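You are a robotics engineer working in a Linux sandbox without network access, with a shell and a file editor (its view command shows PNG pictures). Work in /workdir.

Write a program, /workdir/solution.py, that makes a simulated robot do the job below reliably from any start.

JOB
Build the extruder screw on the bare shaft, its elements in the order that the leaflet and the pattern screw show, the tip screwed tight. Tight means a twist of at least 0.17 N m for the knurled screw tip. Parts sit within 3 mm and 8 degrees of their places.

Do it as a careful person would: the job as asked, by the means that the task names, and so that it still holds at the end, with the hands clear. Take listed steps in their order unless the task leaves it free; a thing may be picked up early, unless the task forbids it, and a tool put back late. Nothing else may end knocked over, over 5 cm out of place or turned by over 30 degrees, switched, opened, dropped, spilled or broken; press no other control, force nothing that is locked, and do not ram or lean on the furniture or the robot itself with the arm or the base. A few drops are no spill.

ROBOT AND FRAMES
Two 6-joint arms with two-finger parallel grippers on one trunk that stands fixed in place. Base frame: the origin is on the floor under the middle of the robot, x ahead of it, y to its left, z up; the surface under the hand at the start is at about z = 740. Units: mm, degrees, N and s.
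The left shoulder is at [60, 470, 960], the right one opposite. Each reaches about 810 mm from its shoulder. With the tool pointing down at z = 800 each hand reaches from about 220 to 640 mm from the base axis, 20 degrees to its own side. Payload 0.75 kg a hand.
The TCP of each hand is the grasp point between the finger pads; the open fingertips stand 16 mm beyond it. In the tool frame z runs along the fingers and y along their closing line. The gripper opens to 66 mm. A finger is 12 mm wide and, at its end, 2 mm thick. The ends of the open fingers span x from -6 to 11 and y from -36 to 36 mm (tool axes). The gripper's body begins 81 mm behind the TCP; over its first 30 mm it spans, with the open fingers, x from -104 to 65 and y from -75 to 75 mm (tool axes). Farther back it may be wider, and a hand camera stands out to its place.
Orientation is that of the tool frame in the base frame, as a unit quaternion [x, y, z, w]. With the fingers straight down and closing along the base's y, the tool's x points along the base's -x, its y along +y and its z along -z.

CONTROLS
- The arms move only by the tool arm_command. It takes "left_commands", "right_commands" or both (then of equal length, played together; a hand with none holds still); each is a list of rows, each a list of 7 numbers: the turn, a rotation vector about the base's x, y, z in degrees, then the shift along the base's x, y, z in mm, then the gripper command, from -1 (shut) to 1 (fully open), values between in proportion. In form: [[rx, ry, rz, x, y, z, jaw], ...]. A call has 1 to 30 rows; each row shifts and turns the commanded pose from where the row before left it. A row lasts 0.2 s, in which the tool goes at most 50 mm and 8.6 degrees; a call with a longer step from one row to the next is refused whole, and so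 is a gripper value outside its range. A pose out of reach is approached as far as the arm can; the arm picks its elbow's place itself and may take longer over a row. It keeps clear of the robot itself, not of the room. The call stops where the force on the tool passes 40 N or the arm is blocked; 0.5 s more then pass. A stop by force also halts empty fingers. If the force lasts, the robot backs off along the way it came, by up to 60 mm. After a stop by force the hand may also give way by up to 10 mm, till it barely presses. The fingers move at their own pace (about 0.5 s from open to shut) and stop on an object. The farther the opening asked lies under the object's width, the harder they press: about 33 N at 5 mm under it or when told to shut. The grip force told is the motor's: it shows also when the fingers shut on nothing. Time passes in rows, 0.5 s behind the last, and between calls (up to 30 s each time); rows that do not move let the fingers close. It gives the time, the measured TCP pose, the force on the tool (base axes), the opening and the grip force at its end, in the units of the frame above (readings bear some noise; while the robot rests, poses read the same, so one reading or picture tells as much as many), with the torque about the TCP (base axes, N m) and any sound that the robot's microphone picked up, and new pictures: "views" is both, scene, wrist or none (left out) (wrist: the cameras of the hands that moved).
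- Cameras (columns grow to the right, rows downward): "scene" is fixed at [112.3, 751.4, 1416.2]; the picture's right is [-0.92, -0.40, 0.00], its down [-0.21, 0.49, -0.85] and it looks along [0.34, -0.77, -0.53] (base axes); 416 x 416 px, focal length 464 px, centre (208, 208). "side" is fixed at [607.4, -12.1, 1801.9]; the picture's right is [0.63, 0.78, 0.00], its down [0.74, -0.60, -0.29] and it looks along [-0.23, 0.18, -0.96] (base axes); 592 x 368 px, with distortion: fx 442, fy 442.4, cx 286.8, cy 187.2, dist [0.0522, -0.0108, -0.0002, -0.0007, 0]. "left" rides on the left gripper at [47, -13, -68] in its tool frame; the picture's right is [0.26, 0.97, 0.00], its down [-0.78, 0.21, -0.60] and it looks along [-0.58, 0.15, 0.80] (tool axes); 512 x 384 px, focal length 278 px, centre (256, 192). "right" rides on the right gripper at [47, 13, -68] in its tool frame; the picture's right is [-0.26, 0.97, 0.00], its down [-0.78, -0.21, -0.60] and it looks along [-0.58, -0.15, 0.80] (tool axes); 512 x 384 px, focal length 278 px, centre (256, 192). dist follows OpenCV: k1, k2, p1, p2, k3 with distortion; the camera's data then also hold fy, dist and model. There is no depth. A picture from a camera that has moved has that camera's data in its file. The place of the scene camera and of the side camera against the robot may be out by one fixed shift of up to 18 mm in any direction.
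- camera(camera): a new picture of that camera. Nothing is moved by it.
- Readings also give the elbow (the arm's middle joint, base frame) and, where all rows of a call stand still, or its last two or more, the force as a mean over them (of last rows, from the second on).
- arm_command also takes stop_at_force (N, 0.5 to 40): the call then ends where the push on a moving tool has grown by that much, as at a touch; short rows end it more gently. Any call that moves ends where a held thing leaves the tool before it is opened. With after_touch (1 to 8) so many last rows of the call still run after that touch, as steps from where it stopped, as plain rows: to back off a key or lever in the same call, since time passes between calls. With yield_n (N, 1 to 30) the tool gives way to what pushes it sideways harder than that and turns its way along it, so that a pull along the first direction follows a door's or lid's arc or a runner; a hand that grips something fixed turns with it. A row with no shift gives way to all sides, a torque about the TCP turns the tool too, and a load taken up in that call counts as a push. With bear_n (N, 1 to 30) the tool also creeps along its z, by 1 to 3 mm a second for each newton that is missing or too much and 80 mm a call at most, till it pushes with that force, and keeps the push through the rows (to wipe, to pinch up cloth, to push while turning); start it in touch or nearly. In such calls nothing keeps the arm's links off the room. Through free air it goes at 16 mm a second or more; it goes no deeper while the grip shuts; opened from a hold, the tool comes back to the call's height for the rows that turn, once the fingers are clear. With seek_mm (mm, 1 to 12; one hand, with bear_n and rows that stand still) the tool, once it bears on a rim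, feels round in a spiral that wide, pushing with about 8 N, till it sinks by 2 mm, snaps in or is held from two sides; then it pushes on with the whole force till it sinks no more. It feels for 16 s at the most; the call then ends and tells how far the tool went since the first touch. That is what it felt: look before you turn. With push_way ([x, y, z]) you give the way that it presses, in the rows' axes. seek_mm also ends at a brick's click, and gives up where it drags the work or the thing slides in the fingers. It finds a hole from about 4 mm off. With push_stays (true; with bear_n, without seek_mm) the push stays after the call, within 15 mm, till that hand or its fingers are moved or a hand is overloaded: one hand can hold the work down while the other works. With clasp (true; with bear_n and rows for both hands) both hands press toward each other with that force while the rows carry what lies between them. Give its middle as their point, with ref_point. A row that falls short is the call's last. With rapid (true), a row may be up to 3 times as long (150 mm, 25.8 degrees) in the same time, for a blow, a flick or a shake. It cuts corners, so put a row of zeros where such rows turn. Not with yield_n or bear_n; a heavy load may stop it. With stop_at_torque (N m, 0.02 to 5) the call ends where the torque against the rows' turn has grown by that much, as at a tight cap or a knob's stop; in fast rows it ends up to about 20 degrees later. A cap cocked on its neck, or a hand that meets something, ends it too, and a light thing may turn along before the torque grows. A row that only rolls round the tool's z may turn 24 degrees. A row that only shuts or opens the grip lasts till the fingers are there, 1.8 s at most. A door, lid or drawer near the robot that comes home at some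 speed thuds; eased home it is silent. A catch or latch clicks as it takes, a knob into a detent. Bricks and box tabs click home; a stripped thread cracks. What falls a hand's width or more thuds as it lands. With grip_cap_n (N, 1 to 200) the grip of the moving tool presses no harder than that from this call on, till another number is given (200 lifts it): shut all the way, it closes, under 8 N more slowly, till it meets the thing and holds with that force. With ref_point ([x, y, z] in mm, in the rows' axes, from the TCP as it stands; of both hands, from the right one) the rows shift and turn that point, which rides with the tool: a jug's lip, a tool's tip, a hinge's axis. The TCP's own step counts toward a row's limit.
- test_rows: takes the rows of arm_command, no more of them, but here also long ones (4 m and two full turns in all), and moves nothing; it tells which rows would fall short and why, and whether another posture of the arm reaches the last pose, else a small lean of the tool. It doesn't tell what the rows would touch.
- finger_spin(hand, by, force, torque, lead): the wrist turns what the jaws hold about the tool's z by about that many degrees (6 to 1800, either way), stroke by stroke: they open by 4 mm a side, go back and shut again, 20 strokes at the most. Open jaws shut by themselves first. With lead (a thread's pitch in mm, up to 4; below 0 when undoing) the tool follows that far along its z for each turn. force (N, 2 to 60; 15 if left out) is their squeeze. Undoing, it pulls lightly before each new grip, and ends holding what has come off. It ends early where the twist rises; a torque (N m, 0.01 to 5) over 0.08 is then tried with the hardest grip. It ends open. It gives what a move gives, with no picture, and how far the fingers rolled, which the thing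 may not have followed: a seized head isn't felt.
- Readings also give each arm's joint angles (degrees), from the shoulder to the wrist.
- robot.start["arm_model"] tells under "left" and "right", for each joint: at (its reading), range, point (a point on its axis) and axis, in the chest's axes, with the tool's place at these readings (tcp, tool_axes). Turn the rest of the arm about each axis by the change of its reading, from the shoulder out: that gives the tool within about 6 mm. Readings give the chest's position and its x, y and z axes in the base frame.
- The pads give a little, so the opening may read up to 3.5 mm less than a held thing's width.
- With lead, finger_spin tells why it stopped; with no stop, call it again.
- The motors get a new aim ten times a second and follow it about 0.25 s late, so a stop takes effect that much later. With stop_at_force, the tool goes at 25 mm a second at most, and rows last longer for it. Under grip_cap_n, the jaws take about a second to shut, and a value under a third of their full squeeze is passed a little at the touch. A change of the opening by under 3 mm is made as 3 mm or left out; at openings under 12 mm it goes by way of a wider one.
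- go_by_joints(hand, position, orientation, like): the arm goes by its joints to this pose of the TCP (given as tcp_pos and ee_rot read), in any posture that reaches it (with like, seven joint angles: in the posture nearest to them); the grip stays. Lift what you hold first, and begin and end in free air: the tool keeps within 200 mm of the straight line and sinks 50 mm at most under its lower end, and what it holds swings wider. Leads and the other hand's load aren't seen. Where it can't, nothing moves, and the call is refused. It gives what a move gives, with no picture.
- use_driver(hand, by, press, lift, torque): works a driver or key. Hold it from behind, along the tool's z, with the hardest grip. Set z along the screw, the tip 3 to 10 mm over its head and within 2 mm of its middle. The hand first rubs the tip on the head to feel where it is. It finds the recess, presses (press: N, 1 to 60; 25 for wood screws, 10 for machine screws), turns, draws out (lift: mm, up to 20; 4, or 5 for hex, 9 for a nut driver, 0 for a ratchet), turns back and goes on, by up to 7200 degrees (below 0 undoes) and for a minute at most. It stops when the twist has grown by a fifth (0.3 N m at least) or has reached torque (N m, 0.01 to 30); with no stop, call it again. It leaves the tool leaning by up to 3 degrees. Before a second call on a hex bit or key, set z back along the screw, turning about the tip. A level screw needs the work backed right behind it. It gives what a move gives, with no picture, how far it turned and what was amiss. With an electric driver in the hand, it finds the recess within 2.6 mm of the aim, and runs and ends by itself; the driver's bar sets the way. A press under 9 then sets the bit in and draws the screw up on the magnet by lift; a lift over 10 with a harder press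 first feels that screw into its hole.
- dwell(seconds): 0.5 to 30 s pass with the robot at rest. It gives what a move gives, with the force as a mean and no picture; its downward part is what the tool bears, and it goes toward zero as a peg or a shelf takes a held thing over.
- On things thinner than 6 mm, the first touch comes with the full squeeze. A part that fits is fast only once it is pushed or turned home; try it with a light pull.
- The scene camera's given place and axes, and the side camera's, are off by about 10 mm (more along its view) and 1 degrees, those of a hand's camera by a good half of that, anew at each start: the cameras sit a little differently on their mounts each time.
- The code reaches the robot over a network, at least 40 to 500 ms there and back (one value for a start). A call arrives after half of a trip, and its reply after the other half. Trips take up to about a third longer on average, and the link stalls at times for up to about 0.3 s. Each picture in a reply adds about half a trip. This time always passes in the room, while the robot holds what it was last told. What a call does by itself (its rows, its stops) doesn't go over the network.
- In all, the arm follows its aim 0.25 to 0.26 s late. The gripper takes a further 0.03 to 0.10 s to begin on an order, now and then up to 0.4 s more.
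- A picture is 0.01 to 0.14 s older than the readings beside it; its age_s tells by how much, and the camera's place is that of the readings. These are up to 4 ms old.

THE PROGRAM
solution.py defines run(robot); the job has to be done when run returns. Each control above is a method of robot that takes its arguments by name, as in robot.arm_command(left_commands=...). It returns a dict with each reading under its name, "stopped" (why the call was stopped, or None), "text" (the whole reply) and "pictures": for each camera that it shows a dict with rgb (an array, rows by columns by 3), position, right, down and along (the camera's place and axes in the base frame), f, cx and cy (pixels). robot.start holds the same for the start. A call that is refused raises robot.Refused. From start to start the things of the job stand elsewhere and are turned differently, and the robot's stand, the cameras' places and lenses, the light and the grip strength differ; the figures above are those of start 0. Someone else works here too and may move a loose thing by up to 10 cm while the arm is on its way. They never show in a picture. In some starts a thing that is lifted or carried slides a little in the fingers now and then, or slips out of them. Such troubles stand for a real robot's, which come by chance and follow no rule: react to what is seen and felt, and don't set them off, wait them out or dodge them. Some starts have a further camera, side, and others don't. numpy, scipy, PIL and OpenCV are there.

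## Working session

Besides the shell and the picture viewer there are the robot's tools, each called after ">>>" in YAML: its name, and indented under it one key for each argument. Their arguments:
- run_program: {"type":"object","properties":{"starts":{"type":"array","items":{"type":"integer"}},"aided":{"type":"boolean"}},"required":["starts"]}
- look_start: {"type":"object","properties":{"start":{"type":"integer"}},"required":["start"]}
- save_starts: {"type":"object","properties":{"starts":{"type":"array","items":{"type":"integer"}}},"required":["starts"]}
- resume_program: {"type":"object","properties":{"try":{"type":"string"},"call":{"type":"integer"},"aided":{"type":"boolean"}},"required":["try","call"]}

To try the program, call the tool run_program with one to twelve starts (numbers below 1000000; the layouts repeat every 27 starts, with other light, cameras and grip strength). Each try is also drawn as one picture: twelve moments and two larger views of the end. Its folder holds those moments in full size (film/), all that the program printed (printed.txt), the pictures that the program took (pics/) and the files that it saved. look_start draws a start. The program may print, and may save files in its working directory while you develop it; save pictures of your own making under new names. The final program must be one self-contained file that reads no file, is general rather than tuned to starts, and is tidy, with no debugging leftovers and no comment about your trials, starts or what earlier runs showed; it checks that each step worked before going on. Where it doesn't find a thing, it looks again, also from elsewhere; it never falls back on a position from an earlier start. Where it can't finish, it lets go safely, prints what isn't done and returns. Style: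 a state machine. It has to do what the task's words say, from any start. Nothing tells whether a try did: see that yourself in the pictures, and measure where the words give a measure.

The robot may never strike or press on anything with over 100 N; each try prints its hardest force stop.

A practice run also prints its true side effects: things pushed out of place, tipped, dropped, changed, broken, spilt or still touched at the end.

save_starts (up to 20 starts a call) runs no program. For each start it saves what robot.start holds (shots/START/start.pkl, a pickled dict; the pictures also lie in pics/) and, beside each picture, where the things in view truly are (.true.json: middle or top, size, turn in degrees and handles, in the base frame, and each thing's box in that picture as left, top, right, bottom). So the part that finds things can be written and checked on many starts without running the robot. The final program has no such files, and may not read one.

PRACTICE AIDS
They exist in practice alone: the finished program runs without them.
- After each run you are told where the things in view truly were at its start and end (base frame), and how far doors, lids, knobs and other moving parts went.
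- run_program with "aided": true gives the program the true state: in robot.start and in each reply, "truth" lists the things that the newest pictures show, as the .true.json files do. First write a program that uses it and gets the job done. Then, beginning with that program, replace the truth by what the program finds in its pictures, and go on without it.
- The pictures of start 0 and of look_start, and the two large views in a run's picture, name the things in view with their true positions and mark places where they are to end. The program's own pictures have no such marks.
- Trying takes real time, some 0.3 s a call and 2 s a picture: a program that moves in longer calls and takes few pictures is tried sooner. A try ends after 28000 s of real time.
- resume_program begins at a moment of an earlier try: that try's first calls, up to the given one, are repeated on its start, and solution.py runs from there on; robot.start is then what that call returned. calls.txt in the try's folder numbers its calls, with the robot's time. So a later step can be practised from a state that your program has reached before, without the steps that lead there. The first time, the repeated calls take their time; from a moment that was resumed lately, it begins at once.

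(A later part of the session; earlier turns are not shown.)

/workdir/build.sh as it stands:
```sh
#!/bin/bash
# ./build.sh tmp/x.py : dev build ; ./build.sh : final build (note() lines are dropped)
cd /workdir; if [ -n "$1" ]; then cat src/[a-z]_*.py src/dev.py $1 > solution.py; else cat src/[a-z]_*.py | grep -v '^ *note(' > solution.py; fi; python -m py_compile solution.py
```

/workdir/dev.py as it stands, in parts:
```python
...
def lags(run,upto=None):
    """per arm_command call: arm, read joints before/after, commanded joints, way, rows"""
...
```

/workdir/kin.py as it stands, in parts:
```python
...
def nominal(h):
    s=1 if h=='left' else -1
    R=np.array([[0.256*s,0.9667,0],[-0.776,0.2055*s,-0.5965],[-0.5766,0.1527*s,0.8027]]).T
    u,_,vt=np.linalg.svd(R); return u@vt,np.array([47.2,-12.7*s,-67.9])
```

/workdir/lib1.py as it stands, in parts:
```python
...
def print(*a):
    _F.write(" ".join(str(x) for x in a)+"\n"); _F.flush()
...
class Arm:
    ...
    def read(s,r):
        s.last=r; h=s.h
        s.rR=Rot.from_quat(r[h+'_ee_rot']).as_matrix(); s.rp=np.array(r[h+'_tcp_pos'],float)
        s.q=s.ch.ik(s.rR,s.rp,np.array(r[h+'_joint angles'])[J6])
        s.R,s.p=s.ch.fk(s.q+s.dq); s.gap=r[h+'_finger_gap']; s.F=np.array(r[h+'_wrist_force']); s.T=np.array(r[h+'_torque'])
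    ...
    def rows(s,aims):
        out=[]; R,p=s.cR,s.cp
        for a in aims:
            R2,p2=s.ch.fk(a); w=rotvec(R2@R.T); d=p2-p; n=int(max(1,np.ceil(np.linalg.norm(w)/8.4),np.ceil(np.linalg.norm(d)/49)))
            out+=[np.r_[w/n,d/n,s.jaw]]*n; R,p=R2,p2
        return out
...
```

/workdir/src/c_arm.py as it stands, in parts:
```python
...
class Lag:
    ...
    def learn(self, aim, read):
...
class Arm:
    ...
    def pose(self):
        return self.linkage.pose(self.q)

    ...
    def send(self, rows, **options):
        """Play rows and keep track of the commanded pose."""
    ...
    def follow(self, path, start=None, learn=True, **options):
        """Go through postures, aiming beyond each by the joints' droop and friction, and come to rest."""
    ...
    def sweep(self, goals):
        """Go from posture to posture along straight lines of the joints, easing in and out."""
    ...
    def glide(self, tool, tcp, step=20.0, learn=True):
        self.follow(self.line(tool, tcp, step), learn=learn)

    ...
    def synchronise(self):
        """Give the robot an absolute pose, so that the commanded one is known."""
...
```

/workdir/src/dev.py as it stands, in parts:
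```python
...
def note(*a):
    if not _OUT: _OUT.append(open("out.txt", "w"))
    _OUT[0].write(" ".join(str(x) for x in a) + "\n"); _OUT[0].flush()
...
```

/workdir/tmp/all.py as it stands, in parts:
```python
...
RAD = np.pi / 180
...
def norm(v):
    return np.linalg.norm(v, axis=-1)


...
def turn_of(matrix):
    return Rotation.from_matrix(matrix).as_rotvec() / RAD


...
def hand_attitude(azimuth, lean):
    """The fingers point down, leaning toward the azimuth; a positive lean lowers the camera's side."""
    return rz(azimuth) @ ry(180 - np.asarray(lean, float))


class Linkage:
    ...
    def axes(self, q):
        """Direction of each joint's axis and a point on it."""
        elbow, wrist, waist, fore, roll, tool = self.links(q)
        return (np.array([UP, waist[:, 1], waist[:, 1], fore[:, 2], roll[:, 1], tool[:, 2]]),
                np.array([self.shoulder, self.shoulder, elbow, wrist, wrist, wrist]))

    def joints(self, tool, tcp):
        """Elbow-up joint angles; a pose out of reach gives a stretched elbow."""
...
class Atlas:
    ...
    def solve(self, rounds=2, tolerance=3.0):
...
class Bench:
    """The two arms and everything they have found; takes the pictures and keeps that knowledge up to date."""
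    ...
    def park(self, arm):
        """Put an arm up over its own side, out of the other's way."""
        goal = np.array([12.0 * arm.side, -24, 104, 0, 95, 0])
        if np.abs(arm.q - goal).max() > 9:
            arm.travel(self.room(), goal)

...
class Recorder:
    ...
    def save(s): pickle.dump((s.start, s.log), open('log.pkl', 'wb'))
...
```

```bash
cd /workdir && cat src/g_atlas.py src/h_station.py src/i_parts.py
```

```text
# ---------------------------------------------------------------- calibration on what is seen

class Thing:
    """Something that rests on the bench; calibration may shift it and turn it about the vertical."""

    def __init__(self, kind, axes, place):
        self.kind, self.axes, self.place = kind, axes, np.array(place, float)


class Atlas:
    """Fits the arms' joint errors, the cameras' mounts and the things' places to all sightings at once."""

    ERROR_SPREAD = np.array([1.2, 0.6, 0.6, 4, 2, 4, 6, 4, 2, 0.2, 0.2, 0.1, 0.5, 0.5, 0.4])
    SHAKE = np.array([0.05, 0.05, 0.05, 0.1, 0.1, 0.1, 0, 0, 0, 0.05, 0.05, 0.05, 0.3, 0.3, 0.3])

    def __init__(self, arms):
        self.arms = arms
        self.views = []

    def add(self, view, thing, fit, rise=0.0):
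        """Keep the fit of a shape, which stands so much above the thing's place, in the camera's own axes."""
        back = view.axes.T
        place = back @ (fit.place - view.eye)
        rows = fit.rows @ np.kron(np.eye(2), view.axes)
        along, far = unit(place), norm(place)
        doubt = np.kron(np.diag([0.7 ** 2, (0.25 * far / view.focal) ** 2]), np.eye(3))
        doubt[3:, 3:] += np.outer(along, along) * (0.012 * far) ** 2
        whiten = np.linalg.inv(np.linalg.cholesky(np.eye(6) + rows @ doubt @ rows.T))
        if not self.views or self.views[-1][1] is not view.read:
            self.views.append((view.arm, view.read, []))
        self.views[-1][2].append((thing, rise, back @ fit.axes, place, whiten @ rows, whiten @ fit.values))

    def sightings(self, thing):
        return sum(sighting[0] is thing for view in self.views for sighting in view[2])

    def equations(self, arm, read, sightings):
        """Per sighting: its rows for the thing's pose, for the arm's joints and mount, and what it misses by."""
        q = arm.true_of(read)
        tool = arm.linkage.pose(q)[0]
        axes, eye = arm.camera(q)
        spins, pivots = arm.linkage.axes(q)
        spins = np.vstack([spins, np.zeros((3, 3)), tool.T, np.zeros((3, 3))])
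        pivots = np.vstack([pivots, [eye] * 9])
        slides = np.vstack([np.zeros((6, 3)), np.eye(3), np.zeros((3, 3)), tool.T])
        found = []
        for thing, rise, seen_axes, seen_place, rows, values in sightings:
            place = thing.place + rise * UP
            miss = values - rows @ np.r_[turn_of(axes.T @ thing.axes @ seen_axes.T), (place - eye) @ axes - seen_place]
            rows = rows @ np.kron(np.eye(2), axes.T)
            motion = np.c_[spins, np.cross(spins, place - pivots) * RAD + slides].T
            found.append((rows, -rows @ motion, miss))
        return [np.array(part) for part in zip(*found)]

    def seen_lately(self, thing, count):
        """The thing's pose as the last views put it; that cancels what errors the arm has left just there."""
        information, pull = np.diag(np.array([1.0, 1.0, 1.0, 0.8]) ** -2), np.zeros(4)
        for arm, read, sightings in self.views[-count:]:
            sightings = [s for s in sightings if s[0] is thing]
            if sightings:
                rows, effects, misses = self.equations(arm, read, sightings)
                rows, shakes = rows.reshape(-1, 6)[:, 2:], np.vstack(effects) * self.SHAKE / 2
                weighted = np.linalg.solve(np.eye(len(rows)) + shakes @ shakes.T, rows).T
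                information += weighted @ rows
                pull += weighted @ misses.ravel()
        change = np.linalg.solve(information, pull)
        return rz(change[0]) @ thing.axes, thing.place + change[1:]

    def solve(self, rounds=2, tolerance=3.0):
        things = list({id(s[0]): s[0] for view in self.views for s in view[2]}.values())
        columns = {arm: slice(15 * i, 15 * i + 15) for i, arm in enumerate(self.arms)}
        columns.update({thing: slice(30 + 3 * i, 33 + 3 * i) for i, thing in enumerate(things)})
        size = 30 + 3 * len(things)
        stiffness = np.r_[np.tile(self.ERROR_SPREAD, 2), [20.0, 100, 100] * len(things)] ** -2
        for _ in range(rounds):
            information = np.diag(stiffness)
            pull = -stiffness * np.r_[self.arms[0].errors, self.arms[1].errors, np.zeros(3 * len(things))]
            for arm, read, sightings in self.views:
                rows, effects, misses = self.equations(arm, read, sightings)
                blocks = np.zeros((len(rows), 6, size))
                blocks[..., columns[arm]] = effects
                for block, own, sighting in zip(blocks, rows, sightings):
                    block[:, columns[sighting[0]]] = own[:, 2:5]
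                shakes = effects * self.SHAKE
                alone = np.linalg.solve(np.eye(6) + shakes @ transposed(shakes), misses[..., None])[..., 0]
                misfit = np.sqrt((alone * misses).sum(1))
                trust = np.repeat((1 + (misfit / tolerance) ** 2) ** -0.5, 6)[:, None]
                blocks, shakes = blocks.reshape(-1, size) * trust, np.vstack(shakes) * trust
                weighted = np.linalg.solve(np.eye(len(shakes)) + shakes @ shakes.T, blocks).T
                information += weighted @ blocks
                pull += weighted @ (misses.ravel() * trust[:, 0])
            step = np.linalg.solve(information, pull)
            for arm in self.arms:
                arm.correct(step[columns[arm]])
            for thing in things:
                yaw, x, y = step[columns[thing]]
                thing.axes, thing.place = rz(yaw) @ thing.axes, thing.place + [x, y, 0]


# ---------------------------------------------------------------- finding the fixtures and the leaflet

def bench_white(view):
    """The colour of the bare bench in a view."""
    pixels = view.rgb[view.open > 0][::7].astype(float)
    grey = pixels.mean(1)
    return np.median(pixels[(grey >= np.percentile(grey, 60)) & (grey <= np.percentile(grey, 90))], axis=0) + 1


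def blue_patches(view):
    """Pixels of each blue patch that is about as large as a fixture's plate."""
    colour = cv2.GaussianBlur(view.rgb.astype(np.float32), (0, 0), 1.0) / bench_white(view)
    red, blue = colour[..., 0], colour[..., 2]
    mask = ((blue - red) > 0.2 * blue + 0.045) & (view.open > 0)
    count, regions = cv2.connectedComponents(cv2.dilate(mask.astype(np.uint8), np.ones((5, 5), np.uint8)))
    patches = []
    for region in range(1, count):
        pixels = np.argwhere((regions == region) & mask)[:, ::-1]
        if len(pixels) > 120:
            flat = view.on_level(pixels, TABLE + 8)[:, :2].astype(np.float32)
            centre, sides, _ = cv2.minAreaRect(flat)
            if 45 < min(sides) and 65 < max(sides) < 170 and norm(centre - view.eye[:2]) < 800:
                patches.append(np.r_[centre, TABLE + 10])
    return patches


def fit_plate(view, centre):
    fits = sorted((Fit(view, PLATE, rz(yaw), centre).search(18) for yaw in range(-180, 180, 6)), key=lambda f: -f.score)
    return max((fit.refine([2.5, 2.5, 5, 8, 8, 10]) for fit in fits[:6]), key=lambda f: f.score)


def fit_leaflet(view, centre, yaw):
    """Take a blue patch for the leaflet's view from above, and fit the sheet round it."""
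    panel = SHEET_PANEL.mean(0)
    middle = view.on_level(view.project(centre), TABLE + panel[2])
    fits = sorted((Fit(view, SHEET, rz(yaw + more), middle - rz(yaw + more) @ panel).search(25)
                   for more in np.arange(-21, 21.1, 1.5)), key=lambda f: -f.score)
    return max((fit.refine([0.7, 0.7, 3, 8, 8, 3]) for fit in fits[:3]), key=lambda f: f.score)


def hide_hull(image, view, points):
    """Clear what a convex body covers in a view."""
    ahead = (points - view.eye) @ view.axes[:, 2] > 15
    if ahead.sum() > 2:
        pixels = np.clip(view.project(points[ahead]), -4000, 4000).astype(np.int32)
        cv2.fillConvexPoly(image, cv2.convexHull(pixels), 0)


def post_points(xy, bottom, top, radius):
    rim = apply(rz(np.arange(0, 360, 30)), [radius, 0, 0])
    return np.concatenate([rim + [xy[0], xy[1], z] for z in np.linspace(bottom, top, 8)])


# ---------------------------------------------------------------- finding the loose parts

CELL = 2.0
BENCH_GRID = np.stack(np.meshgrid(np.arange(150, 850, CELL), np.arange(-800, 800, CELL), [TABLE + 10], indexing="ij"), -1)[:, :, 0]


def disc_mean(image, outer, inner=0.0):
    reach = int(outer / CELL)
    radius = np.hypot(*np.mgrid[-reach:reach + 1, -reach:reach + 1]) * CELL
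    kernel = ((radius <= outer) & (radius >= inner)).astype(np.float32)
    return cv2.filter2D(image.astype(np.float32), -1, kernel / kernel.sum(), borderType=cv2.BORDER_CONSTANT)


def well_seen(view, points, mask):
    """Which points a view shows from near enough and steeply enough."""
    away = points - view.eye
    return (view.sample(mask, view.project(points)) > 0.99) & (norm(away) < 640) & (-away[..., 2] > 0.5 * norm(away))


def bench_maps(view, mask):
    """Maps of the bench from one view: where it is seen, where it is plain, and where a small thing stands."""
    pixels = view.project(BENCH_GRID)
    valid = well_seen(view, BENCH_GRID, mask)
    products = np.stack([(a * b).mean(-1) for a, b in ((view.slope_x, view.slope_x), (view.slope_y, view.slope_y),
                                                       (view.slope_x, view.slope_y))], -1)
    power = products[..., :1] + products[..., 1:2]
    products /= power + 16 * max(np.median(power[view.open > 0]), 1.6e-5)
    products = view.sample(cv2.GaussianBlur(products, (0, 0), 1.5), pixels) * valid[..., None]
    tint = view.sample(view.shade, pixels) - np.log(bench_white(view) + 18)
    plain = valid & (products[..., :2].sum(-1) < 0.35) & (tint.mean(-1) > -0.55) & (np.ptp(tint, axis=-1) < 0.12)

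    def crossed(mean):
        return mean[..., 0] + mean[..., 1] - np.hypot(mean[..., 0] - mean[..., 1], 2 * mean[..., 2])

    around = np.maximum(disc_mean(valid, 34, 24), 0.01)
    spot = crossed(disc_mean(products, 16)) - crossed(disc_mean(products, 34, 24)) / around
    calm = np.clip(disc_mean(plain, 34, 24) / around / 0.3, 0, 1)
    return (disc_mean(valid, 16) > 0.85) & (around > 0.35), plain, spot * calm


def find_spots(maps):
    """Places where the views agree on a small thing, the clearest first."""
    seen = sum(valid.astype(np.float32) for valid, _ in maps)
    spot = cv2.GaussianBlur(sum(valid * spot for valid, spot in maps) / np.maximum(seen, 1), (0, 0), 1.5)
    peaks = (spot == cv2.dilate(spot, np.ones((15, 15), np.uint8))) & (spot > 0.14)
    return sorted(zip(BENCH_GRID[peaks], spot[peaks]), key=lambda found: -found[1])


def lies(axes):
    return abs(axes[2, 2]) < 0.5


def yaw_of(axes):
    """Which way a standing part's bore is long, or which way a lying part's axis points."""
    return heading(axes[:, 2 if lies(axes) else 0])


def resting_place(kind, axes, place):
    return np.r_[place[:2], TABLE + (12.3 if lies(axes) else HEIGHTS[kind] / 2)]


def resting_axes(kind, lying):
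    period = {"tip": 1, "mixer": 45}.get(kind, 180)
    if not lying:
        return [rz(yaw) for yaw in range(0, period, 9)]
    return [rz(yaw) @ ry(90) @ rz(roll) for yaw in range(0, 360 if kind == "tip" else 180, 12)
            for roll in range(0, period, period // 6 + 8)]


def fit_part(view, kind, attitudes, place, reach):
    """The best fit of a part that rests on the bench near a place, in about one of these attitudes."""
    fits = sorted((Fit(view, SHAPES[kind], axes, resting_place(kind, axes, place)).search(reach)
                   for axes in attitudes), key=lambda fit: -fit.score)
    return max((fit.refine([8 if lies(fit.axes) else 0.5, 0.5, 5, 2, 2, 1.5], frame=rz(yaw_of(fit.axes)))
                for fit in fits[:4]), key=lambda fit: fit.score * (fit.seen > 0.6))


def kinds_of_colour(colour):
    """Brass and copper stand out from the grey kinds; the colour is relative to the bench's."""
    red, green, blue = np.asarray(colour) + 0.01
    if red < 1.6 * blue:
        return "feed", "metering", "mixer", "tip"
    return ("reverse",) if red > 1.62 * green else ("kneading",)


def likeness(fit, kind):
    """How well a fitted shape's edges and the colour inside them go with a kind."""
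    view = fit.view
    inside = np.vstack([skin.reshape(-1, 3) for skin, _ in fit.shape.skins])[::7] * 0.7 @ fit.axes.T + fit.place
    colour = np.median(view.sample(view.rgb, view.project(inside)), axis=0) / bench_white(view)
    return fit.score * (fit.seen > 0.6) - 0.15 * (kind not in kinds_of_colour(colour))


def identify(view, place):
    """Likeness and fit of each kind and posture near a place; elements are tried on their sides last."""
    found = {}
    for cases in ([(kind, False) for kind in SHAPES] + [("tip", True)], [(kind, True) for kind in set(ORDER)]):
        for kind, lying in cases:
            fit = fit_part(view, kind, resting_axes(kind, lying), place, 22)
            found[kind, lying] = likeness(fit, kind), fit
        if max(value for value, _ in found.values()) > 0.55:
            break
    return found


def bore_scores(view, axes, place):
    """The mixer's teeth repeat every 45 degrees: how well its bore's edges go with each of the four turns."""
    scores = []
    for yaw in (0, 45, 90, 135):
        points, pixels, normals = Fit(view, SHAPES["mixer"], axes @ rz(yaw), place).outline()
        near = norm(((points - place) @ axes)[:, :2]) < 7.2
        offset, weight = view.match(pixels[near], normals[near], 1.5)
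        scores.append((weight * np.exp(-offset ** 2)).sum() / max(near.sum(), 1))
    return np.array(scores)
```

```bash
cd /workdir && ls runs | tail -12; cat tmp/x.py; head -80 runs/029*/out.txt
```

```text
021_start7
022_start7
023_start30
023_start37
023_start48
023_start51
024_start0
025_start0
026_start0
027_start0
028_start0
029_start0
def run(robot):
    robot = Recorder(robot)
    job, state = restore('/workdir/runs/027_start0/states/572.z', robot)
    B = job.bench
    for a in B.arms: a.lag = Lag(a.nominal); a.take_readings(robot.start)
    B.busy = arm = B.arms[1]; arm.jaw = OPEN_GAP / 33 - 1; arm.synchronise()
    tool, tcp = arm.pose; arm.glide(tool, tcp - 45 * way_in(tool))
    def tip(): return truly(robot, 'tip')[0][2], [x[2] for x in truly(robot, 'meter') if x[0][2] > 950]
    def begin(t, az):
        t.arm.settle(*t.pose(az), 0.7, 5, step=10); note('begin', t.lean, t.pad[2], t.arm.tcp - t.pose(az)[1], t.arm.lag.sizes[1:3].ravel()); t.arm.set_jaws(0)
    def go(t, az):
        t.arm.set_jaws(OPEN_GAP); B.travel(t.arm, t.arm.linkage.joints(*t.pose(az, 45))); t.arm.glide(*t.pose(az)); B.picture(t.arm)
    def off(t):
        tool, tcp = t.arm.pose; t.arm.glide(tool, tcp - 45 * way_in(tool))
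    up = Turner(B, B.arms[0], 0, 0, 0); up.pad[2] = 977
    B.arms[0].synchronise()
    az0 = heading(B.stud - B.arms[0].linkage.shoulder) + 60
    go(up, az0); arm = up.arm
    for k, n in enumerate((24, 14, 14, 14)):
        begin(up, az0)
        for i in range(n):
            up.swing(az0 - 3 * i, az0 - 3 * i - 3); note(' up', arm.twist, arm.gap, arm.tcp - up.pose(az0 - 3 * i - 3)[1], tip())
        arm.set_jaws(OPEN_GAP); up.swing(az0 - 3 * n, az0)
    off(up)
    arm = B.arms[1]
    for lean, level in ((45, 976.5), (45, 978.5), (35, 977), (55, 976.5), (45, 980)):
        t = Turner(B, arm, 45, 0, 0); t.pad[2] = 976.5
        go(t, 20)
        for k in range(4):
            begin(t, 20); t.swing(20, 80); note(' undo', tip()); arm.set_jaws(OPEN_GAP); t.swing(80, 20)
            if tip()[0] > -85: break
        t = Turner(B, arm, lean, 0, 0); t.pad[2] = level
        arm.glide(*t.pose(20)); t.swing(20, 90)
        for k in range(5):
            begin(t, 90); end = 90
            for i in range(5):
                t.swing(end, end - 10); end -= 10; note(' tilt', round(t.twist(), 2), arm.gap, arm.tcp - t.pose(end)[1], tip())
            arm.set_jaws(OPEN_GAP); t.swing(end, 90)
        off(t)
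  settle [-0.24  0.72  4.43] [-0.33 -0.34 -0.26]
  settle [-0.45  0.12  3.81] [-0.34 -0.23 -0.26]
  settle [-0.17 -0.67 -0.39] [ 0.07  0.27 -0.26]
  settle [-0.06  0.03 -0.86] [ 0.29  0.41 -0.25]
begin 0 977.0 [ 0.03 -0.17  0.01] [0.81 0.54 0.5  0.32]
 up 0.03 22.2 [ 0.22 -0.22  0.01] (-60.0, [85.0])
 up 0.04 22.2 [ 0.21 -0.17  0.01] (-63.0, [85.0])
 up 0.04 22.2 [ 0.2  -0.22  0.01] (-66.0, [85.0])
 up 0.06 22.2 [ 0.19 -0.16 -0.02] (-69.0, [85.0])
 up 0.09 22.2 [ 0.2  -0.21 -0.  ] (-72.0, [85.0])
 up 0.1 22.2 [ 0.1  -0.16 -0.01] (-75.0, [85.0])
 up 0.12 22.2 [ 0.12 -0.21  0.01] (-78.0, [85.0])
 up 0.12 22.2 [ 0.12 -0.16 -0.  ] (-81.0, [85.0])
 up 0.11 22.2 [ 0.04 -0.21  0.02] (-84.0, [85.0])
 up 0.14 22.2 [ 0.05 -0.16 -0.09] (-87.0, [85.0])
 up 0.21 22.2 [ 0.06 -0.21 -0.11] (-89.0, [85.0])
 up 0.22 22.2 [ 0.09 -0.16 -0.11] (-92.0, [84.0])
 up 0.19 22.2 [ 0.22 -0.32 -0.08] (-95.0, [84.0])
 up 0.18 22.2 [ 0.04 -0.27 -0.1 ] (-98.0, [84.0])
 up 0.27 22.2 [ 0.07 -0.23 -0.08] (-101.0, [84.0])
 up 0.28 22.2 [ 0.09 -0.18 -0.1 ] (-104.0, [84.0])
 up 0.35 22.2 [ 0.02 -0.24 -0.12] (-106.0, [84.0])
 up 0.36 22.2 [ 0.16 -0.3  -0.11] (-109.0, [84.0])
 up 0.37 22.2 [ 0.1  -0.27 -0.1 ] (-112.0, [84.0])
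 up 0.43 22.2 [ 0.14 -0.33 -0.1 ] (-114.0, [84.0])
 up 0.48 22.2 [ 0.07 -0.29 -0.12] (-117.0, [84.0])
 up 0.53 22.2 [ 0.11 -0.27 -0.21] (-119.0, [84.0])
 up 0.56 22.3 [ 0.16 -0.34 -0.2 ] (-120.0, [84.0])
 up 0.43 22.7 [ 0.29 -0.61 -0.23] (-121.0, [84.0])
  settle [ 1.13  1.13 -0.22] [ 0.1  -0.07  0.08]
  settle [ 0.82  1.14 -1.44] [0.19 0.17 0.19]
  settle [ 0.54 -0.19  0.27] [-0.01 -0.2  -0.04]
begin 0 977.0 [ 0.54 -0.19  0.27] [0.87 0.53 0.53 0.32]
 up 0.31 23.0 [0.73 0.27 0.95] (-121.0, [84.0])
 up 0.28 23.0 [0.61 0.22 1.03] (-121.0, [84.0])
 up 0.26 23.1 [0.41 0.17 1.22] (-121.0, [84.0])
 up 0.23 23.0 [0.1  0.14 1.57] (-121.0, [84.0])
 up 0.18 23.0 [ 0.01 -0.01  1.69] (-121.0, [84.0])
 up 0.17 22.8 [0.01 0.04 1.78] (-121.0, [84.0])
 up 0.18 22.6 [-0.17  0.09  2.  ] (-121.0, [84.0])
 up 0.19 22.6 [-0.16  0.04  2.09] (-121.0, [84.0])
 up 0.24 22.6 [-0.54  0.09  2.11] (-121.0, [84.0])
 up 0.32 22.4 [-0.63  0.04  2.08] (-121.0, [84.0])
 up 0.42 22.6 [-0.91  0.09  2.09] (-122.0, [84.0])
 up 0.42 22.6 [-1.18  0.35  1.99] (-122.0, [84.0])
 up 0.42 22.8 [-1.75  0.6   1.9 ] (-122.0, [84.0])
 up 0.4 22.9 [-2.22  0.96  1.9 ] (-123.0, [84.0])
  settle [-0.07 -0.27  1.99] [-0.15  0.13 -0.01]
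  settle [-0.67  0.25 -0.61] [-0.05  0.26 -0.04]
  settle [-0.08 -0.06 -1.29] [ 0.07  0.27 -0.04]
  settle [ 0.32 -0.47 -0.01] [-0.05  0.26 -0.02]
begin 0 977.0 [ 0.32 -0.47 -0.01] [0.91 0.58 0.31 0.26]
 up 0.26 22.9 [ 0.33 -0.03  0.36] (-123.0, [84.0])
 up 0.23 23.0 [0.72 0.12 0.35] (-123.0, [84.0])
 up 0.27 23.1 [0.79 0.18 0.4 ] (-123.0, [84.0])
 up 0.22 23.1 [0.62 0.12 0.56] (-123.0, [84.0])
 up 0.2 23.0 [0.42 0.07 0.75] (-123.0, [84.0])
 up 0.17 22.9 [0.32 0.02 0.85] (-123.0, [84.0])
 up 0.19 22.8 [ 0.12 -0.02  0.92] (-123.0, [84.0])
 up 0.13 22.7 [0.04 0.13 1.23] (-123.0, [84.0])
 up 0.15 22.6 [-0.05  0.08  1.32] (-123.0, [84.0])
 up 0.28 22.6 [-0.32  0.13  1.44] (-123.0, [84.0])
 up 0.37 22.4 [-0.52 -0.01  1.59] (-123.0, [84.0])
 up 0.43 22.6 [-0.9   0.14  1.58] (-124.0, [84.0])
 up 0.44 22.7 [-1.55  0.5   1.41] (-124.0, [84.0])
 up 0.4 22.9 [-1.92  0.85  1.42] (-124.0, [84.0])
  settle [-0.67 -0.78  1.18] [-0.36 -0.12 -0.05]
  settle [ 0.01 -0.07 -0.81] [-0.25  0.01 -0.06]
  settle [-0.69  0.25 -1.13] [-0.16  0.25 -0.06]
  settle [-0.38 -0.06  1.26] [-0.26  0.13 -0.03]
begin 0 977.0 [ 0.61 -0.38  0.08] [0.79 0.61 0.47 0.2 ]
 up 0.37 22.6 [ 0.58  0.19 -0.84] (-124.0, [84.0])
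 up 0.32 22.8 [ 1.1   0.22 -0.85] (-125.0, [84.0])
 up 0.35 22.9 [ 1.2   0.17 -0.75] (-125.0, [84.0])
 up 0.29 23.0 [ 1.59  0.12 -0.75] (-125.0, [84.0])
 up 0.23 23.0 [ 1.49  0.08 -0.76] (-125.0, [84.0])
 up 0.17 22.9 [ 1.39 -0.07 -0.76] (-125.0, [84.0])
 up 0.15 22.7 [ 1.3  -0.12 -0.77] (-125.0, [84.0])
 up 0.05 22.4 [ 1.31 -0.17 -1.06] (-125.0, [84.0])
 up 0.15 22.2 [ 1.23 -0.23 -1.04] (-125.0, [84.0])
```

```bash
cd /workdir && cat > tmp/k.py <<'E'
from dev import *
L=lags('029_start0')
n=0
for d in L:
    if d['h']=='right' and d['gap']>35 and np.abs(d['C'][-1]-d['C'][0]).max()<6:
        print(d['i'],len(d['rows']),'dcmd',(d['C'][-1]-d['C'][0])[:3],'dq',(d['q']-d['q0'])[:3],'lag0',(d['q0']-d['C'][0])[:3],'lag1',(d['q']-d['C'][-1])[:3])
        n+=1
        if n>70: break
E
./py tmp/k.py
```

```text
Traceback (most recent call last):
  File "/workdir/tmp/k.py", line 2, in <module>
    L=lags('029_start0')
  File "/workdir/dev.py", line 107, in lags
    st,log=pickle.load(open(f'/workdir/runs/{run}/log.pkl','rb')); arms={h:Arm(Fake(st),h) for h in ('left','right')}; out=[]; known=set(); way={h:np.zeros(6) for h in arms}
                       ~~~~^^^^^^^^^^^^^^^^^^^^^^^^^^^^^^^^^^^^^
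FileNotFoundError: [Errno 2] No such file or directory: '/workdir/runs/029_start0/log.pkl'
```

```bash
cd /workdir && ls runs/02[4-9]*/ && cat > tmp/k.py <<'E'
from dev import *
L=lags('024_start0')
n=0
for d in L[200:]:
    if d['gap']>35 and np.abs(d['C'][-1]-d['C'][0]).max()<6:
        print(d['i'],d['h'][0],len(d['rows']),'dcmd',(d['C'][-1]-d['C'][0])[:3],'dq',(d['q']-d['q0'])[:3],'lag0',(d['q0']-d['C'][0])[:3],'lag1',(d['q']-d['C'][-1])[:3])
        n+=1
        if n>60: break
E
./py tmp/k.py
```

```text
runs/024_start0/:
calls.txt
film
film.png
log.pkl
out.txt
pics
printed.txt
solution.py
states

runs/025_start0/:
calls.txt
film
film.png
out.txt
pics
printed.txt
solution.py

runs/026_start0/:
calls.txt
film
film.png
log.pkl
pics
printed.txt
solution.py

runs/027_start0/:
calls.txt
film
film.png
log.pkl
out.txt
pics
printed.txt
solution.py
states

runs/028_start0/:
calls.txt
film
film.png
out.txt
printed.txt
solution.py

runs/029_start0/:
calls.txt
film
film.png
out.txt
pics
printed.txt
solution.py
275 l 1 dcmd [0. 0. 0.] dq [-0.11 -0.05  0.87] lag0 [ 0.18  0.69 -0.42] lag1 [0.07 0.64 0.45]
278 l 1 dcmd [0. 0. 0.] dq [ 0.01  0.06 -0.08] lag0 [-0.16  0.53  0.73] lag1 [-0.16  0.59  0.64]
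280 l 1 dcmd [0. 0. 0.] dq [-0.02 -0.05  0.04] lag0 [-0.16  0.59  0.64] lag1 [-0.17  0.53  0.68]
282 l 1 dcmd [-0.02  0.21 -1.18] dq [-0.11  0.22 -0.36] lag0 [0.11 0.32 0.31] lag1 [0.02 0.32 1.13]
283 l 1 dcmd [0. 0. 0.] dq [ 0.03  0.01 -0.04] lag0 [0.02 0.32 1.13] lag1 [0.06 0.33 1.09]
285 l 2 dcmd [0.05 4.36 1.55] dq [-0.04  4.46  0.39] lag0 [0.06 0.33 1.09] lag1 [-0.03  0.44 -0.07]
286 l 1 dcmd [0. 0. 0.] dq [0.   0.02 0.03] lag0 [-0.03  0.44 -0.07] lag1 [-0.02  0.46 -0.04]
288 l 3 dcmd [0.05 1.87 0.42] dq [0.02 1.99 0.29] lag0 [-0.02  0.46 -0.04] lag1 [-0.06  0.58 -0.17]
311 l 1 dcmd [0. 0. 0.] dq [ 0.04 -0.02  0.55] lag0 [-0.06  0.59 -0.07] lag1 [-0.03  0.57  0.47]
314 l 1 dcmd [0. 0. 0.] dq [-0.01  0.06  0.  ] lag0 [-0.28  0.48  0.34] lag1 [-0.28  0.55  0.34]
316 l 1 dcmd [0. 0. 0.] dq [ 0.01 -0.01  0.02] lag0 [-0.28  0.55  0.34] lag1 [-0.28  0.53  0.36]
318 l 1 dcmd [ 0.31 -1.48 -1.2 ] dq [ 0.06  0.06 -0.49] lag0 [-0.06  0.56 -0.07] lag1 [-0.3   2.1   0.64]
319 l 1 dcmd [0. 0. 0.] dq [ 0.03 -0.08  0.1 ] lag0 [-0.3   2.1   0.64] lag1 [-0.27  2.02  0.73]
322 l 1 dcmd [0. 0. 0.] dq [ 0.   -0.01  0.07] lag0 [-0.24  0.36  1.17] lag1 [-0.24  0.35  1.24]
324 l 3 dcmd [ 0.05  2.83 -2.25] dq [ 0.16  2.9  -2.46] lag0 [-0.24  0.35  1.24] lag1 [-0.13  0.41  1.03]
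345 l 1 dcmd [0. 0. 0.] dq [-0.03  0.04  0.05] lag0 [0.13 0.23 0.1 ] lag1 [0.11 0.27 0.15]
348 l 1 dcmd [0. 0. 0.] dq [ 0.03 -0.03  0.08] lag0 [-0.27  0.7   0.16] lag1 [-0.24  0.67  0.23]
350 l 1 dcmd [0. 0. 0.] dq [ 0.    0.03 -0.05] lag0 [-0.24  0.67  0.23] lag1 [-0.23  0.69  0.19]
352 l 2 dcmd [-1.05  1.5   4.25] dq [-0.94  1.56  4.14] lag0 [0.08 0.35 0.19] lag1 [0.18 0.41 0.08]
353 l 1 dcmd [-0.19  0.29 -1.52] dq [-0.28  0.27 -0.72] lag0 [0.18 0.41 0.08] lag1 [0.09 0.39 0.87]
354 l 1 dcmd [0. 0. 0.] dq [ 0.01  0.03 -0.07] lag0 [0.09 0.39 0.87] lag1 [0.1  0.42 0.81]
356 l 2 dcmd [ 0.36  4.7  -1.06] dq [ 0.07  4.6  -0.74] lag0 [0.1  0.42 0.81] lag1 [-0.19  0.31  1.13]
357 l 1 dcmd [0. 0. 0.] dq [ 0.03  0.12 -0.21] lag0 [-0.19  0.31  1.13] lag1 [-0.16  0.44  0.92]
359 l 3 dcmd [ 0.08  2.17 -1.08] dq [ 0.12  2.18 -1.13] lag0 [-0.16  0.44  0.92] lag1 [-0.12  0.44  0.87]
382 l 1 dcmd [0. 0. 0.] dq [-0.    0.05  0.1 ] lag0 [-0.01  0.46  0.17] lag1 [-0.01  0.51  0.26]
385 l 1 dcmd [0. 0. 0.] dq [0.03 0.07 0.03] lag0 [ 0.2   0.5  -0.21] lag1 [ 0.22  0.57 -0.18]
387 l 1 dcmd [0. 0. 0.] dq [-0.   -0.03  0.1 ] lag0 [ 0.22  0.57 -0.18] lag1 [ 0.22  0.55 -0.08]
389 l 1 dcmd [ 0.15  0.02 -0.96] dq [ 0.27  0.1  -0.13] lag0 [-0.21  0.48 -0.06] lag1 [-0.1   0.56  0.77]
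390 l 1 dcmd [0. 0. 0.] dq [ 0.02  0.01 -0.05] lag0 [-0.1   0.56  0.77] lag1 [-0.08  0.58  0.72]
393 l 1 dcmd [0. 0. 0.] dq [0.01 0.   0.13] lag0 [ 0.15  0.49 -0.08] lag1 [0.16 0.49 0.05]
395 l 3 dcmd [ 0.    2.19 -0.69] dq [-0.05  2.33 -0.2 ] lag0 [0.16 0.49 0.05] lag1 [0.11 0.63 0.54]
396 l 1 dcmd [ 0.3  -1.54  0.98] dq [ 0.02 -0.01  0.08] lag0 [0.11 0.63 0.54] lag1 [-0.18  2.17 -0.35]
397 l 1 dcmd [ 0.03 -0.14  0.1 ] dq [ 0.07 -0.23  0.14] lag0 [-0.18  2.17 -0.35] lag1 [-0.13  2.08 -0.31]
420 l 1 dcmd [0. 0. 0.] dq [-0.    0.06  0.25] lag0 [ 0.08  0.73 -0.17] lag1 [0.08 0.79 0.08]
423 l 1 dcmd [0. 0. 0.] dq [ 0.04  0.25 -0.45] lag0 [0.01 0.45 0.98] lag1 [0.05 0.71 0.53]
425 l 1 dcmd [0. 0. 0.] dq [-0.04 -0.1   0.18] lag0 [0.05 0.71 0.53] lag1 [0.01 0.61 0.7 ]
428 l 1 dcmd [-0.02 -1.65  0.59] dq [ 0.03 -0.47  0.91] lag0 [-0.23  0.7  -0.41] lag1 [-0.18  1.87 -0.1 ]
429 l 1 dcmd [0. 0. 0.] dq [-0.01 -0.18  0.16] lag0 [-0.18  1.87 -0.1 ] lag1 [-0.19  1.7   0.06]
432 l 1 dcmd [0. 0. 0.] dq [-0.02  0.12  0.02] lag0 [ 0.25  0.66 -0.32] lag1 [ 0.23  0.78 -0.29]
434 l 3 dcmd [-0.46  2.14  0.42] dq [-0.49  2.18  0.17] lag0 [ 0.23  0.78 -0.29] lag1 [ 0.2   0.82 -0.54]
457 l 1 dcmd [0. 0. 0.] dq [-0.03 -0.02  0.19] lag0 [-0.07  0.65 -0.08] lag1 [-0.1   0.63  0.11]
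460 l 1 dcmd [0. 0. 0.] dq [-0.   -0.06  0.13] lag0 [-0.37  1.83 -0.11] lag1 [-0.38  1.76  0.02]
462 l 1 dcmd [0. 0. 0.] dq [ 0.01 -0.02  0.03] lag0 [-0.38  1.76  0.02] lag1 [-0.37  1.74  0.05]
464 l 1 dcmd [-0.31 -1.63  0.9 ] dq [-0.42  0.02  0.26] lag0 [0.19 0.65 0.58] lag1 [ 0.08  2.3  -0.06]
465 l 1 dcmd [ 0.37 -0.25 -0.96] dq [ 0.01 -0.2  -0.12] lag0 [ 0.08  2.3  -0.06] lag1 [-0.28  2.36  0.78]
466 l 1 dcmd [0. 0. 0.] dq [ 0.09 -0.14  0.06] lag0 [-0.28  2.36  0.78] lag1 [-0.19  2.22  0.84]
469 l 1 dcmd [ 0.08  0.64 -0.38] dq [ 0.18  0.85 -0.61] lag0 [-0.37  0.31  1.17] lag1 [-0.26  0.52  0.94]
470 l 1 dcmd [0. 0. 0.] dq [ 0.01  0.01 -0.03] lag0 [-0.26  0.52  0.94] lag1 [-0.26  0.54  0.91]
472 l 3 dcmd [-0.05  1.9  -0.43] dq [ 0.03  1.8  -0.28] lag0 [-0.26  0.54  0.91] lag1 [-0.18  0.43  1.07]
493 l 1 dcmd [0. 0. 0.] dq [-0.04 -0.07  0.4 ] lag0 [ 0.03  0.7  -0.13] lag1 [-0.    0.63  0.27]
496 l 1 dcmd [0. 0. 0.] dq [ 0.01  0.04 -0.05] lag0 [-0.32  1.92  0.12] lag1 [-0.31  1.96  0.07]
498 l 1 dcmd [0. 0. 0.] dq [-0.01 -0.04  0.04] lag0 [-0.31  1.96  0.07] lag1 [-0.32  1.92  0.11]
501 l 1 dcmd [-0.12 -1.56  0.97] dq [-0.08  0.06  0.48] lag0 [0.06 0.67 0.76] lag1 [0.1  2.29 0.27]
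502 l 1 dcmd [-0.04 -0.21 -1.11] dq [-0.12 -0.27 -0.02] lag0 [0.1  2.29 0.27] lag1 [0.02 2.23 1.36]
503 l 1 dcmd [0. 0. 0.] dq [-0.05 -0.02 -0.27] lag0 [0.02 2.23 1.36] lag1 [-0.03  2.21  1.09]
505 l 2 dcmd [-0.79  5.73 -1.07] dq [-0.88  3.85 -0.77] lag0 [-0.03  2.21  1.09] lag1 [-0.11  0.33  1.4 ]
506 l 1 dcmd [ 0.39  0.51 -0.04] dq [ 0.15  0.98 -0.85] lag0 [-0.11  0.33  1.4 ] lag1 [-0.36  0.8   0.58]
507 l 1 dcmd [0. 0. 0.] dq [ 0.06  0.05 -0.14] lag0 [-0.36  0.8   0.58] lag1 [-0.3   0.85  0.44]
509 l 3 dcmd [-0.59  1.61 -0.2 ] dq [-0.37  1.33 -0.  ] lag0 [-0.3   0.85  0.44] lag1 [-0.08  0.57  0.63]
510 l 1 dcmd [-0.02  0.23 -0.05] dq [-0.    0.09 -0.03] lag0 [-0.08  0.57  0.63] lag1 [-0.07  0.43  0.65]
511 l 1 dcmd [-0.01  0.14 -0.02] dq [-0.02  0.31 -0.  ] lag0 [-0.07  0.43  0.65] lag1 [-0.07  0.6   0.67]
```

```bash
cd /workdir && cat > tmp/x.py <<'E'
def run(robot):
    robot = Recorder(robot)
    B = Bench(robot)
    for a in B.arms: a.synchronise()
    arm = B.arms[1]
    B.park(B.arms[0])
    tool = hand_attitude(50, 45); tcp = np.array([400., 20, 1080])
    q0 = arm.linkage.joints(tool, tcp); note('q0', q0)
    arm.sweep([q0])
    def cmd(): return arm.nominal.joints(*arm.command)
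    def goto(path):
        tool, tcp = arm.command; rows = []
        for q in path:
            t2, p2 = arm.nominal.pose(q); rows.append(np.r_[turn_of(t2 @ tool.T), p2 - tcp]); tool, tcp = t2, p2
        arm.send(rows)
    try:
        for j in (1, 2, 4, 0, 3):
            out = []
            for way, n in ((1, 12), (-1, 22), (1, 16)):
                for i in range(n):
                    c = cmd(); c[j] += way * 0.15; goto([c]); out.append((cmd()[j] - q0[j], arm.read[j] - q0[j]))
            note('joint', j, ' '.join('%.2f:%.2f' % o for o in out))
        rng = np.random.default_rng(0)
        c0 = q0 - [0, 1.1, 0.5, 0, 0, 0]
        for name, amp, n, hold in (('none', 0, 2, 1), ('a1', 1, 12, 1), ('a2', 2, 12, 1), ('a1.2h2', 1.2, 20, 2), ('a2n24', 2, 24, 1)):
            res = []
            for k in range(6):
                away = c0 + rng.choice([-1, 1], 6) * rng.uniform(0.5, 2.5, 6) * [1, 1, 1, 2, 2, 2]
                goto(np.linspace(cmd(), away, 4)[1:])
                A = amp * np.array([0.4, 1.0, 0.9, 0.6, 0.6, 0.6])
                goto(list(np.linspace(away, c0, 4)[1:]) + [c0 + A * (1 - i / n) * (-1) ** (i // hold) for i in range(n + 1)])
                res.append(arm.read - c0)
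            note(name, 'mean', np.mean(res, 0), 'sd', np.std(res, 0))
    finally: robot.save()
E
./build.sh tmp/x.py
```

```text
(no output)
```

>>> run_program:
  starts: [0]
  aided: true

```text
start 0: the program crashed; ended at 264 s after 280 calls; force stops 0; side effects: none; picture: runs/030_start0/film.png
truly, at the start (base frame, mm): feed element middle [485.0, 143.0, 752.0], turned -129.0 degrees; feed element middle [300.0, 29.0, 752.0], turned 28.0 degrees; metering element middle [443.0, 315.0, 748.0], turned -72.0 degrees; kneading block middle [337.0, 249.0, 750.0], turned 27.0 degrees; kneading block middle [227.0, 26.0, 750.0], turned 66.0 degrees; reverse element middle [366.0, -90.0, 746.0], turned 53.0 degrees; feed element middle [403.0, -23.0, 752.0], turned -144.0 degrees; metering element middle [404.0, 208.0, 748.0], turned -106.0 degrees; toothed mixer middle [258.0, 171.0, 747.0], turned 8.0 degrees; metering element middle [476.0, 37.0, 748.0], turned 91.0 degrees; metering element middle [533.0, 159.0, 748.0], turned -173.0 degrees; knurled screw tip middle [474.0, -197.0, 752.0], turned -162.0 degrees
truly, at the end (base frame, mm): feed element middle [485.0, 143.0, 752.0], turned -129.0 degrees; feed element middle [300.0, 29.0, 752.0], turned 28.0 degrees; metering element middle [443.0, 315.0, 748.0], turned -72.0 degrees; kneading block middle [337.0, 249.0, 750.0], turned 27.0 degrees; kneading block middle [227.0, 26.0, 750.0], turned 66.0 degrees; reverse element middle [366.0, -90.0, 746.0], turned 53.0 degrees; feed element middle [403.0, -23.0, 752.0], turned -144.0 degrees; metering element middle [404.0, 208.0, 748.0], turned -106.0 degrees; toothed mixer middle [258.0, 171.0, 747.0], turned 8.0 degrees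; metering element middle [476.0, 37.0, 748.0], turned 91.0 degrees; metering element middle [533.0, 159.0, 748.0], turned -173.0 degrees; knurled screw tip middle [474.0, -197.0, 752.0], turned -162.0 degrees; leaflet middle [716.0, 162.0, 873.0], turned -89.0 degrees
Traceback (most recent call last):
  File "solution.py", line 2026, in run
    goto(list(np.linspace(away, c0, 4)[1:]) + [c0 + A * (1 - i / n) * (-1) ** (i // hold) for i in range(n + 1)])
    ~~~~^^^^^^^^^^^^^^^^^^^^^^^^^^^^^^^^^^^^^^^^^^^^^^^^^^^^^^^^^^^^^^^^^^^^^^^^^^^^^^^^^^^^^^^^^^^^^^^^^^^^^^^^^
  File "solution.py", line 2010, in goto
    arm.send(rows)
    ~~~~~~~~^^^^^^
  File "solution.py", line 349, in send
    reply = self.robot.arm_command(**{self.name + "_commands": part}, views="none", **options)
  File "solution.py", line 1972, in call
    r = f(**k); s.log.append((name, k, r))
Refused: row 5 steps farther than a row can; nothing moved
```

```bash
cd /workdir && cat runs/030_start0/out.txt
```

```text
q0 [56.87 19.43 70.91 -6.86 45.07  9.72]
joint 1 -2.09:-0.09 -1.94:-0.15 -1.79:-0.18 -1.64:-0.22 -1.49:-0.23 -1.34:-0.18 -1.19:-0.20 -1.04:-0.19 -0.89:-0.20 -0.74:-0.20 -0.59:-0.18 -0.44:-0.02 -0.59:-0.05 -0.74:-0.04 -0.89:-0.02 -1.04:-0.06 -1.19:-0.08 -1.34:-0.05 -1.49:-0.06 -1.64:-0.05 -1.79:-0.04 -1.94:-0.09 -2.09:-0.11 -2.24:-0.15 -2.39:-0.30 -2.54:-0.54 -2.69:-0.61 -2.84:-0.79 -2.99:-0.90 -3.14:-1.05 -3.29:-1.22 -3.44:-1.28 -3.59:-1.58 -3.74:-1.76 -3.59:-1.82 -3.44:-1.83 -3.29:-1.81 -3.14:-1.86 -2.99:-1.87 -2.84:-1.96 -2.69:-1.92 -2.54:-1.91 -2.39:-1.93 -2.24:-1.89 -2.09:-1.83 -1.94:-1.67 -1.79:-1.64 -1.64:-1.28 -1.49:-1.23 -1.34:-1.09
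joint 2 -0.10:0.57 0.05:0.36 0.20:0.47 0.35:1.09 0.50:1.11 0.65:1.16 0.80:1.29 0.95:1.23 1.10:1.63 1.25:1.68 1.40:2.03 1.55:1.97 1.40:2.13 1.25:2.09 1.10:1.75 0.95:1.68 0.80:1.77 0.65:1.71 0.50:1.65 0.35:1.70 0.20:1.35 0.05:1.14 -0.10:0.55 -0.25:0.63 -0.40:0.71 -0.55:0.27 -0.70:0.27 -0.85:0.21 -1.00:-0.39 -1.15:-0.42 -1.30:-0.44 -1.45:-0.47 -1.60:-0.91 -1.75:-0.86 -1.60:-0.90 -1.45:-0.92 -1.30:-0.85 -1.15:-1.05 -1.00:-0.85 -0.85:-0.16 -0.70:-0.08 -0.55:0.14 -0.40:0.20 -0.25:0.49 -0.10:0.67 0.05:0.71 0.20:0.98 0.35:1.01 0.50:1.14 0.65:1.14
joint 4 0.00:-0.40 0.15:-0.42 0.30:-0.46 0.45:0.26 0.60:0.13 0.75:0.39 0.90:0.38 1.05:0.33 1.20:0.51 1.35:0.49 1.50:0.86 1.65:1.00 1.50:1.00 1.35:1.00 1.20:1.26 1.05:1.22 0.90:1.20 0.75:0.53 0.60:0.50 0.45:0.50 0.30:0.53 0.15:0.49 0.00:0.50 -0.15:0.54 -0.30:-0.14 -0.45:-0.11 -0.60:-0.09 -0.75:-0.18 -0.90:-0.56 -1.05:-0.55 -1.20:-0.53 -1.35:-1.42 -1.50:-1.45 -1.65:-1.45 -1.50:-1.45 -1.35:-1.45 -1.20:-1.52 -1.05:-1.56 -0.90:-1.34 -0.75:-0.78 -0.60:-0.78 -0.45:-0.61 -0.30:-0.60 -0.15:-0.55 0.00:-0.58 0.15:-0.49 0.30:-0.32 0.45:-0.14 0.60:0.45 0.75:0.56
joint 0 0.05:-0.16 0.20:0.03 0.35:0.18 0.50:0.39 0.65:0.56 0.80:0.86 0.95:0.84 1.10:0.91 1.25:1.19 1.40:1.35 1.55:1.52 1.70:1.71 1.55:1.68 1.40:1.61 1.25:1.43 1.10:1.30 0.95:1.19 0.80:0.94 0.65:0.92 0.50:0.62 0.35:0.52 0.20:0.54 0.05:0.29 -0.10:0.03 -0.25:-0.15 -0.40:-0.14 -0.55:-0.30 -0.70:-0.55 -0.85:-0.68 -1.00:-0.95 -1.15:-1.03 -1.30:-1.08 -1.45:-1.25 -1.60:-1.33 -1.45:-1.32 -1.30:-1.31 -1.15:-1.17 -1.00:-1.19 -0.85:-1.02 -0.70:-0.77 -0.55:-0.74 -0.40:-0.54 -0.25:-0.32 -0.10:-0.19 0.05:-0.02 0.20:0.20 0.35:0.17 0.50:0.55 0.65:0.67 0.80:0.82
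joint 3 0.00:0.11 0.15:0.11 0.30:0.11 0.45:0.11 0.60:0.25 0.75:0.17 0.90:0.41 1.05:0.67 1.20:0.73 1.35:1.07 1.50:1.06 1.65:1.07 1.50:1.07 1.35:1.06 1.20:1.06 1.05:1.19 0.90:0.84 0.75:0.84 0.60:0.36 0.45:0.36 0.30:0.01 0.15:0.09 0.00:-0.02 -0.15:-0.11 -0.30:-0.11 -0.45:-0.70 -0.60:-0.70 -0.75:-1.17 -0.90:-0.94 -1.05:-0.95 -1.20:-1.49 -1.35:-1.49 -1.50:-1.91 -1.65:-1.91 -1.50:-1.91 -1.35:-1.91 -1.20:-1.68 -1.05:-1.68 -0.90:-0.61 -0.75:-0.60 -0.60:-0.60 -0.45:-0.43 -0.30:-0.28 -0.15:-0.28 0.00:0.03 0.15:0.15 0.30:0.24 0.45:0.17 0.60:1.00 0.75:0.91
none mean [ 0.12  1.37  0.5  -0.06  0.15  0.11] sd [0.16 0.7  0.43 0.14 0.19 0.23]
a1 mean [ 0.07  1.23  0.49  0.09  0.24 -0.08] sd [0.06 0.31 0.09 0.14 0.18 0.14]
```

```bash
cd /workdir && cat > tmp/x.py <<'E'
def shift_of(arm, tcp, joints):
    spins, pivots = arm.linkage.axes(arm.q)
    moves = np.cross(spins, arm.tcp - pivots)[:joints] * RAD
    return np.r_[np.linalg.solve(moves @ moves.T + np.eye(joints) / 2, moves @ (tcp - arm.tcp)), np.zeros(6 - joints)], moves
def goto(arm, path):
    tool, tcp = arm.command; rows = []
    for q in path:
        t2, p2 = arm.nominal.pose(q); rows.append(np.r_[turn_of(t2 @ tool.T), p2 - tcp]); tool, tcp = t2, p2
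    arm.send(rows)
def s0(arm, tool, tcp):
    arm.follow([arm.q + shift_of(arm, tcp, 3)[0]])
def s1(arm, tool, tcp):
    change, moves = shift_of(arm, tcp, 3)
    if abs(change[2]) < 0.3: change = shift_of(arm, tcp, 2)[0]
    still = np.abs(change) < 0.05
    arm.lag.way[still] = 0
    aim = arm.lag.aim(arm.read, arm.read + change * ~still)
    goto(arm, [aim])
    sizes, doubt = arm.lag.sizes.copy(), arm.lag.doubt.copy()
    arm.lag.learn(aim, arm.read)
    arm.lag.sizes[still], arm.lag.doubt[still] = sizes[still], doubt[still]
def dith(amp, n):
    def s(arm, tool, tcp):
        change = shift_of(arm, tcp, 3)[0]
        arm.lag.way[:3] = 0
        aim = arm.lag.aim(arm.read + change, arm.read + change)
        A = np.r_[amp, 0, 0, 0]
        goto(arm, [aim + A * (1 - i / n) * (-1) ** i for i in range(n + 1)])
        arm.lag.learn(aim, arm.read)
    return s
def run(robot):
    robot = Recorder(robot)
    B = Bench(robot)
    for a in B.arms: a.synchronise()
    arm = B.arms[1]
    B.park(B.arms[0])
    rng = np.random.default_rng(0)
    try:
        for tool, tcp in ((hand_attitude(50, 45), np.array([400., 20, 1080])), (hand_attitude(20, 0), np.array([330., -350, 1080])), (hand_attitude(20, 0), np.array([330., -350, 810]))):
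            arm.glide(tool, tcp)
            for name, s in (('s0', s0), ('s1', s1), ('d1.6', dith([0.4, 1.6, -0.9], 12)), ('d2.2', dith([0.5, 2.2, -1.0], 16))):
                if tcp[2] > 1000 and tcp[1] < -300: continue
                res = []
                for k in range(6):
                    arm.glide(tool, tcp + rng.normal(0, 10, 3)); arm.glide(tool, tcp); errs = [arm.tcp - tcp]
                    for i in range(4):
                        s(arm, tool, tcp); errs.append(arm.tcp - tcp)
                    res.append(errs)
                res = np.array(res)
                note(name, 'xy', np.sqrt((res[..., :2] ** 2).sum(-1).mean(0)), 'z', np.sqrt((res[..., 2] ** 2).mean(0)), arm.lag.sizes[:3].ravel())
                for r in res: note('    ', norm(r[:, :2]), r[:, 2])
    finally: robot.save()
E
./build.sh tmp/x.py
```

```text
(no output)
```

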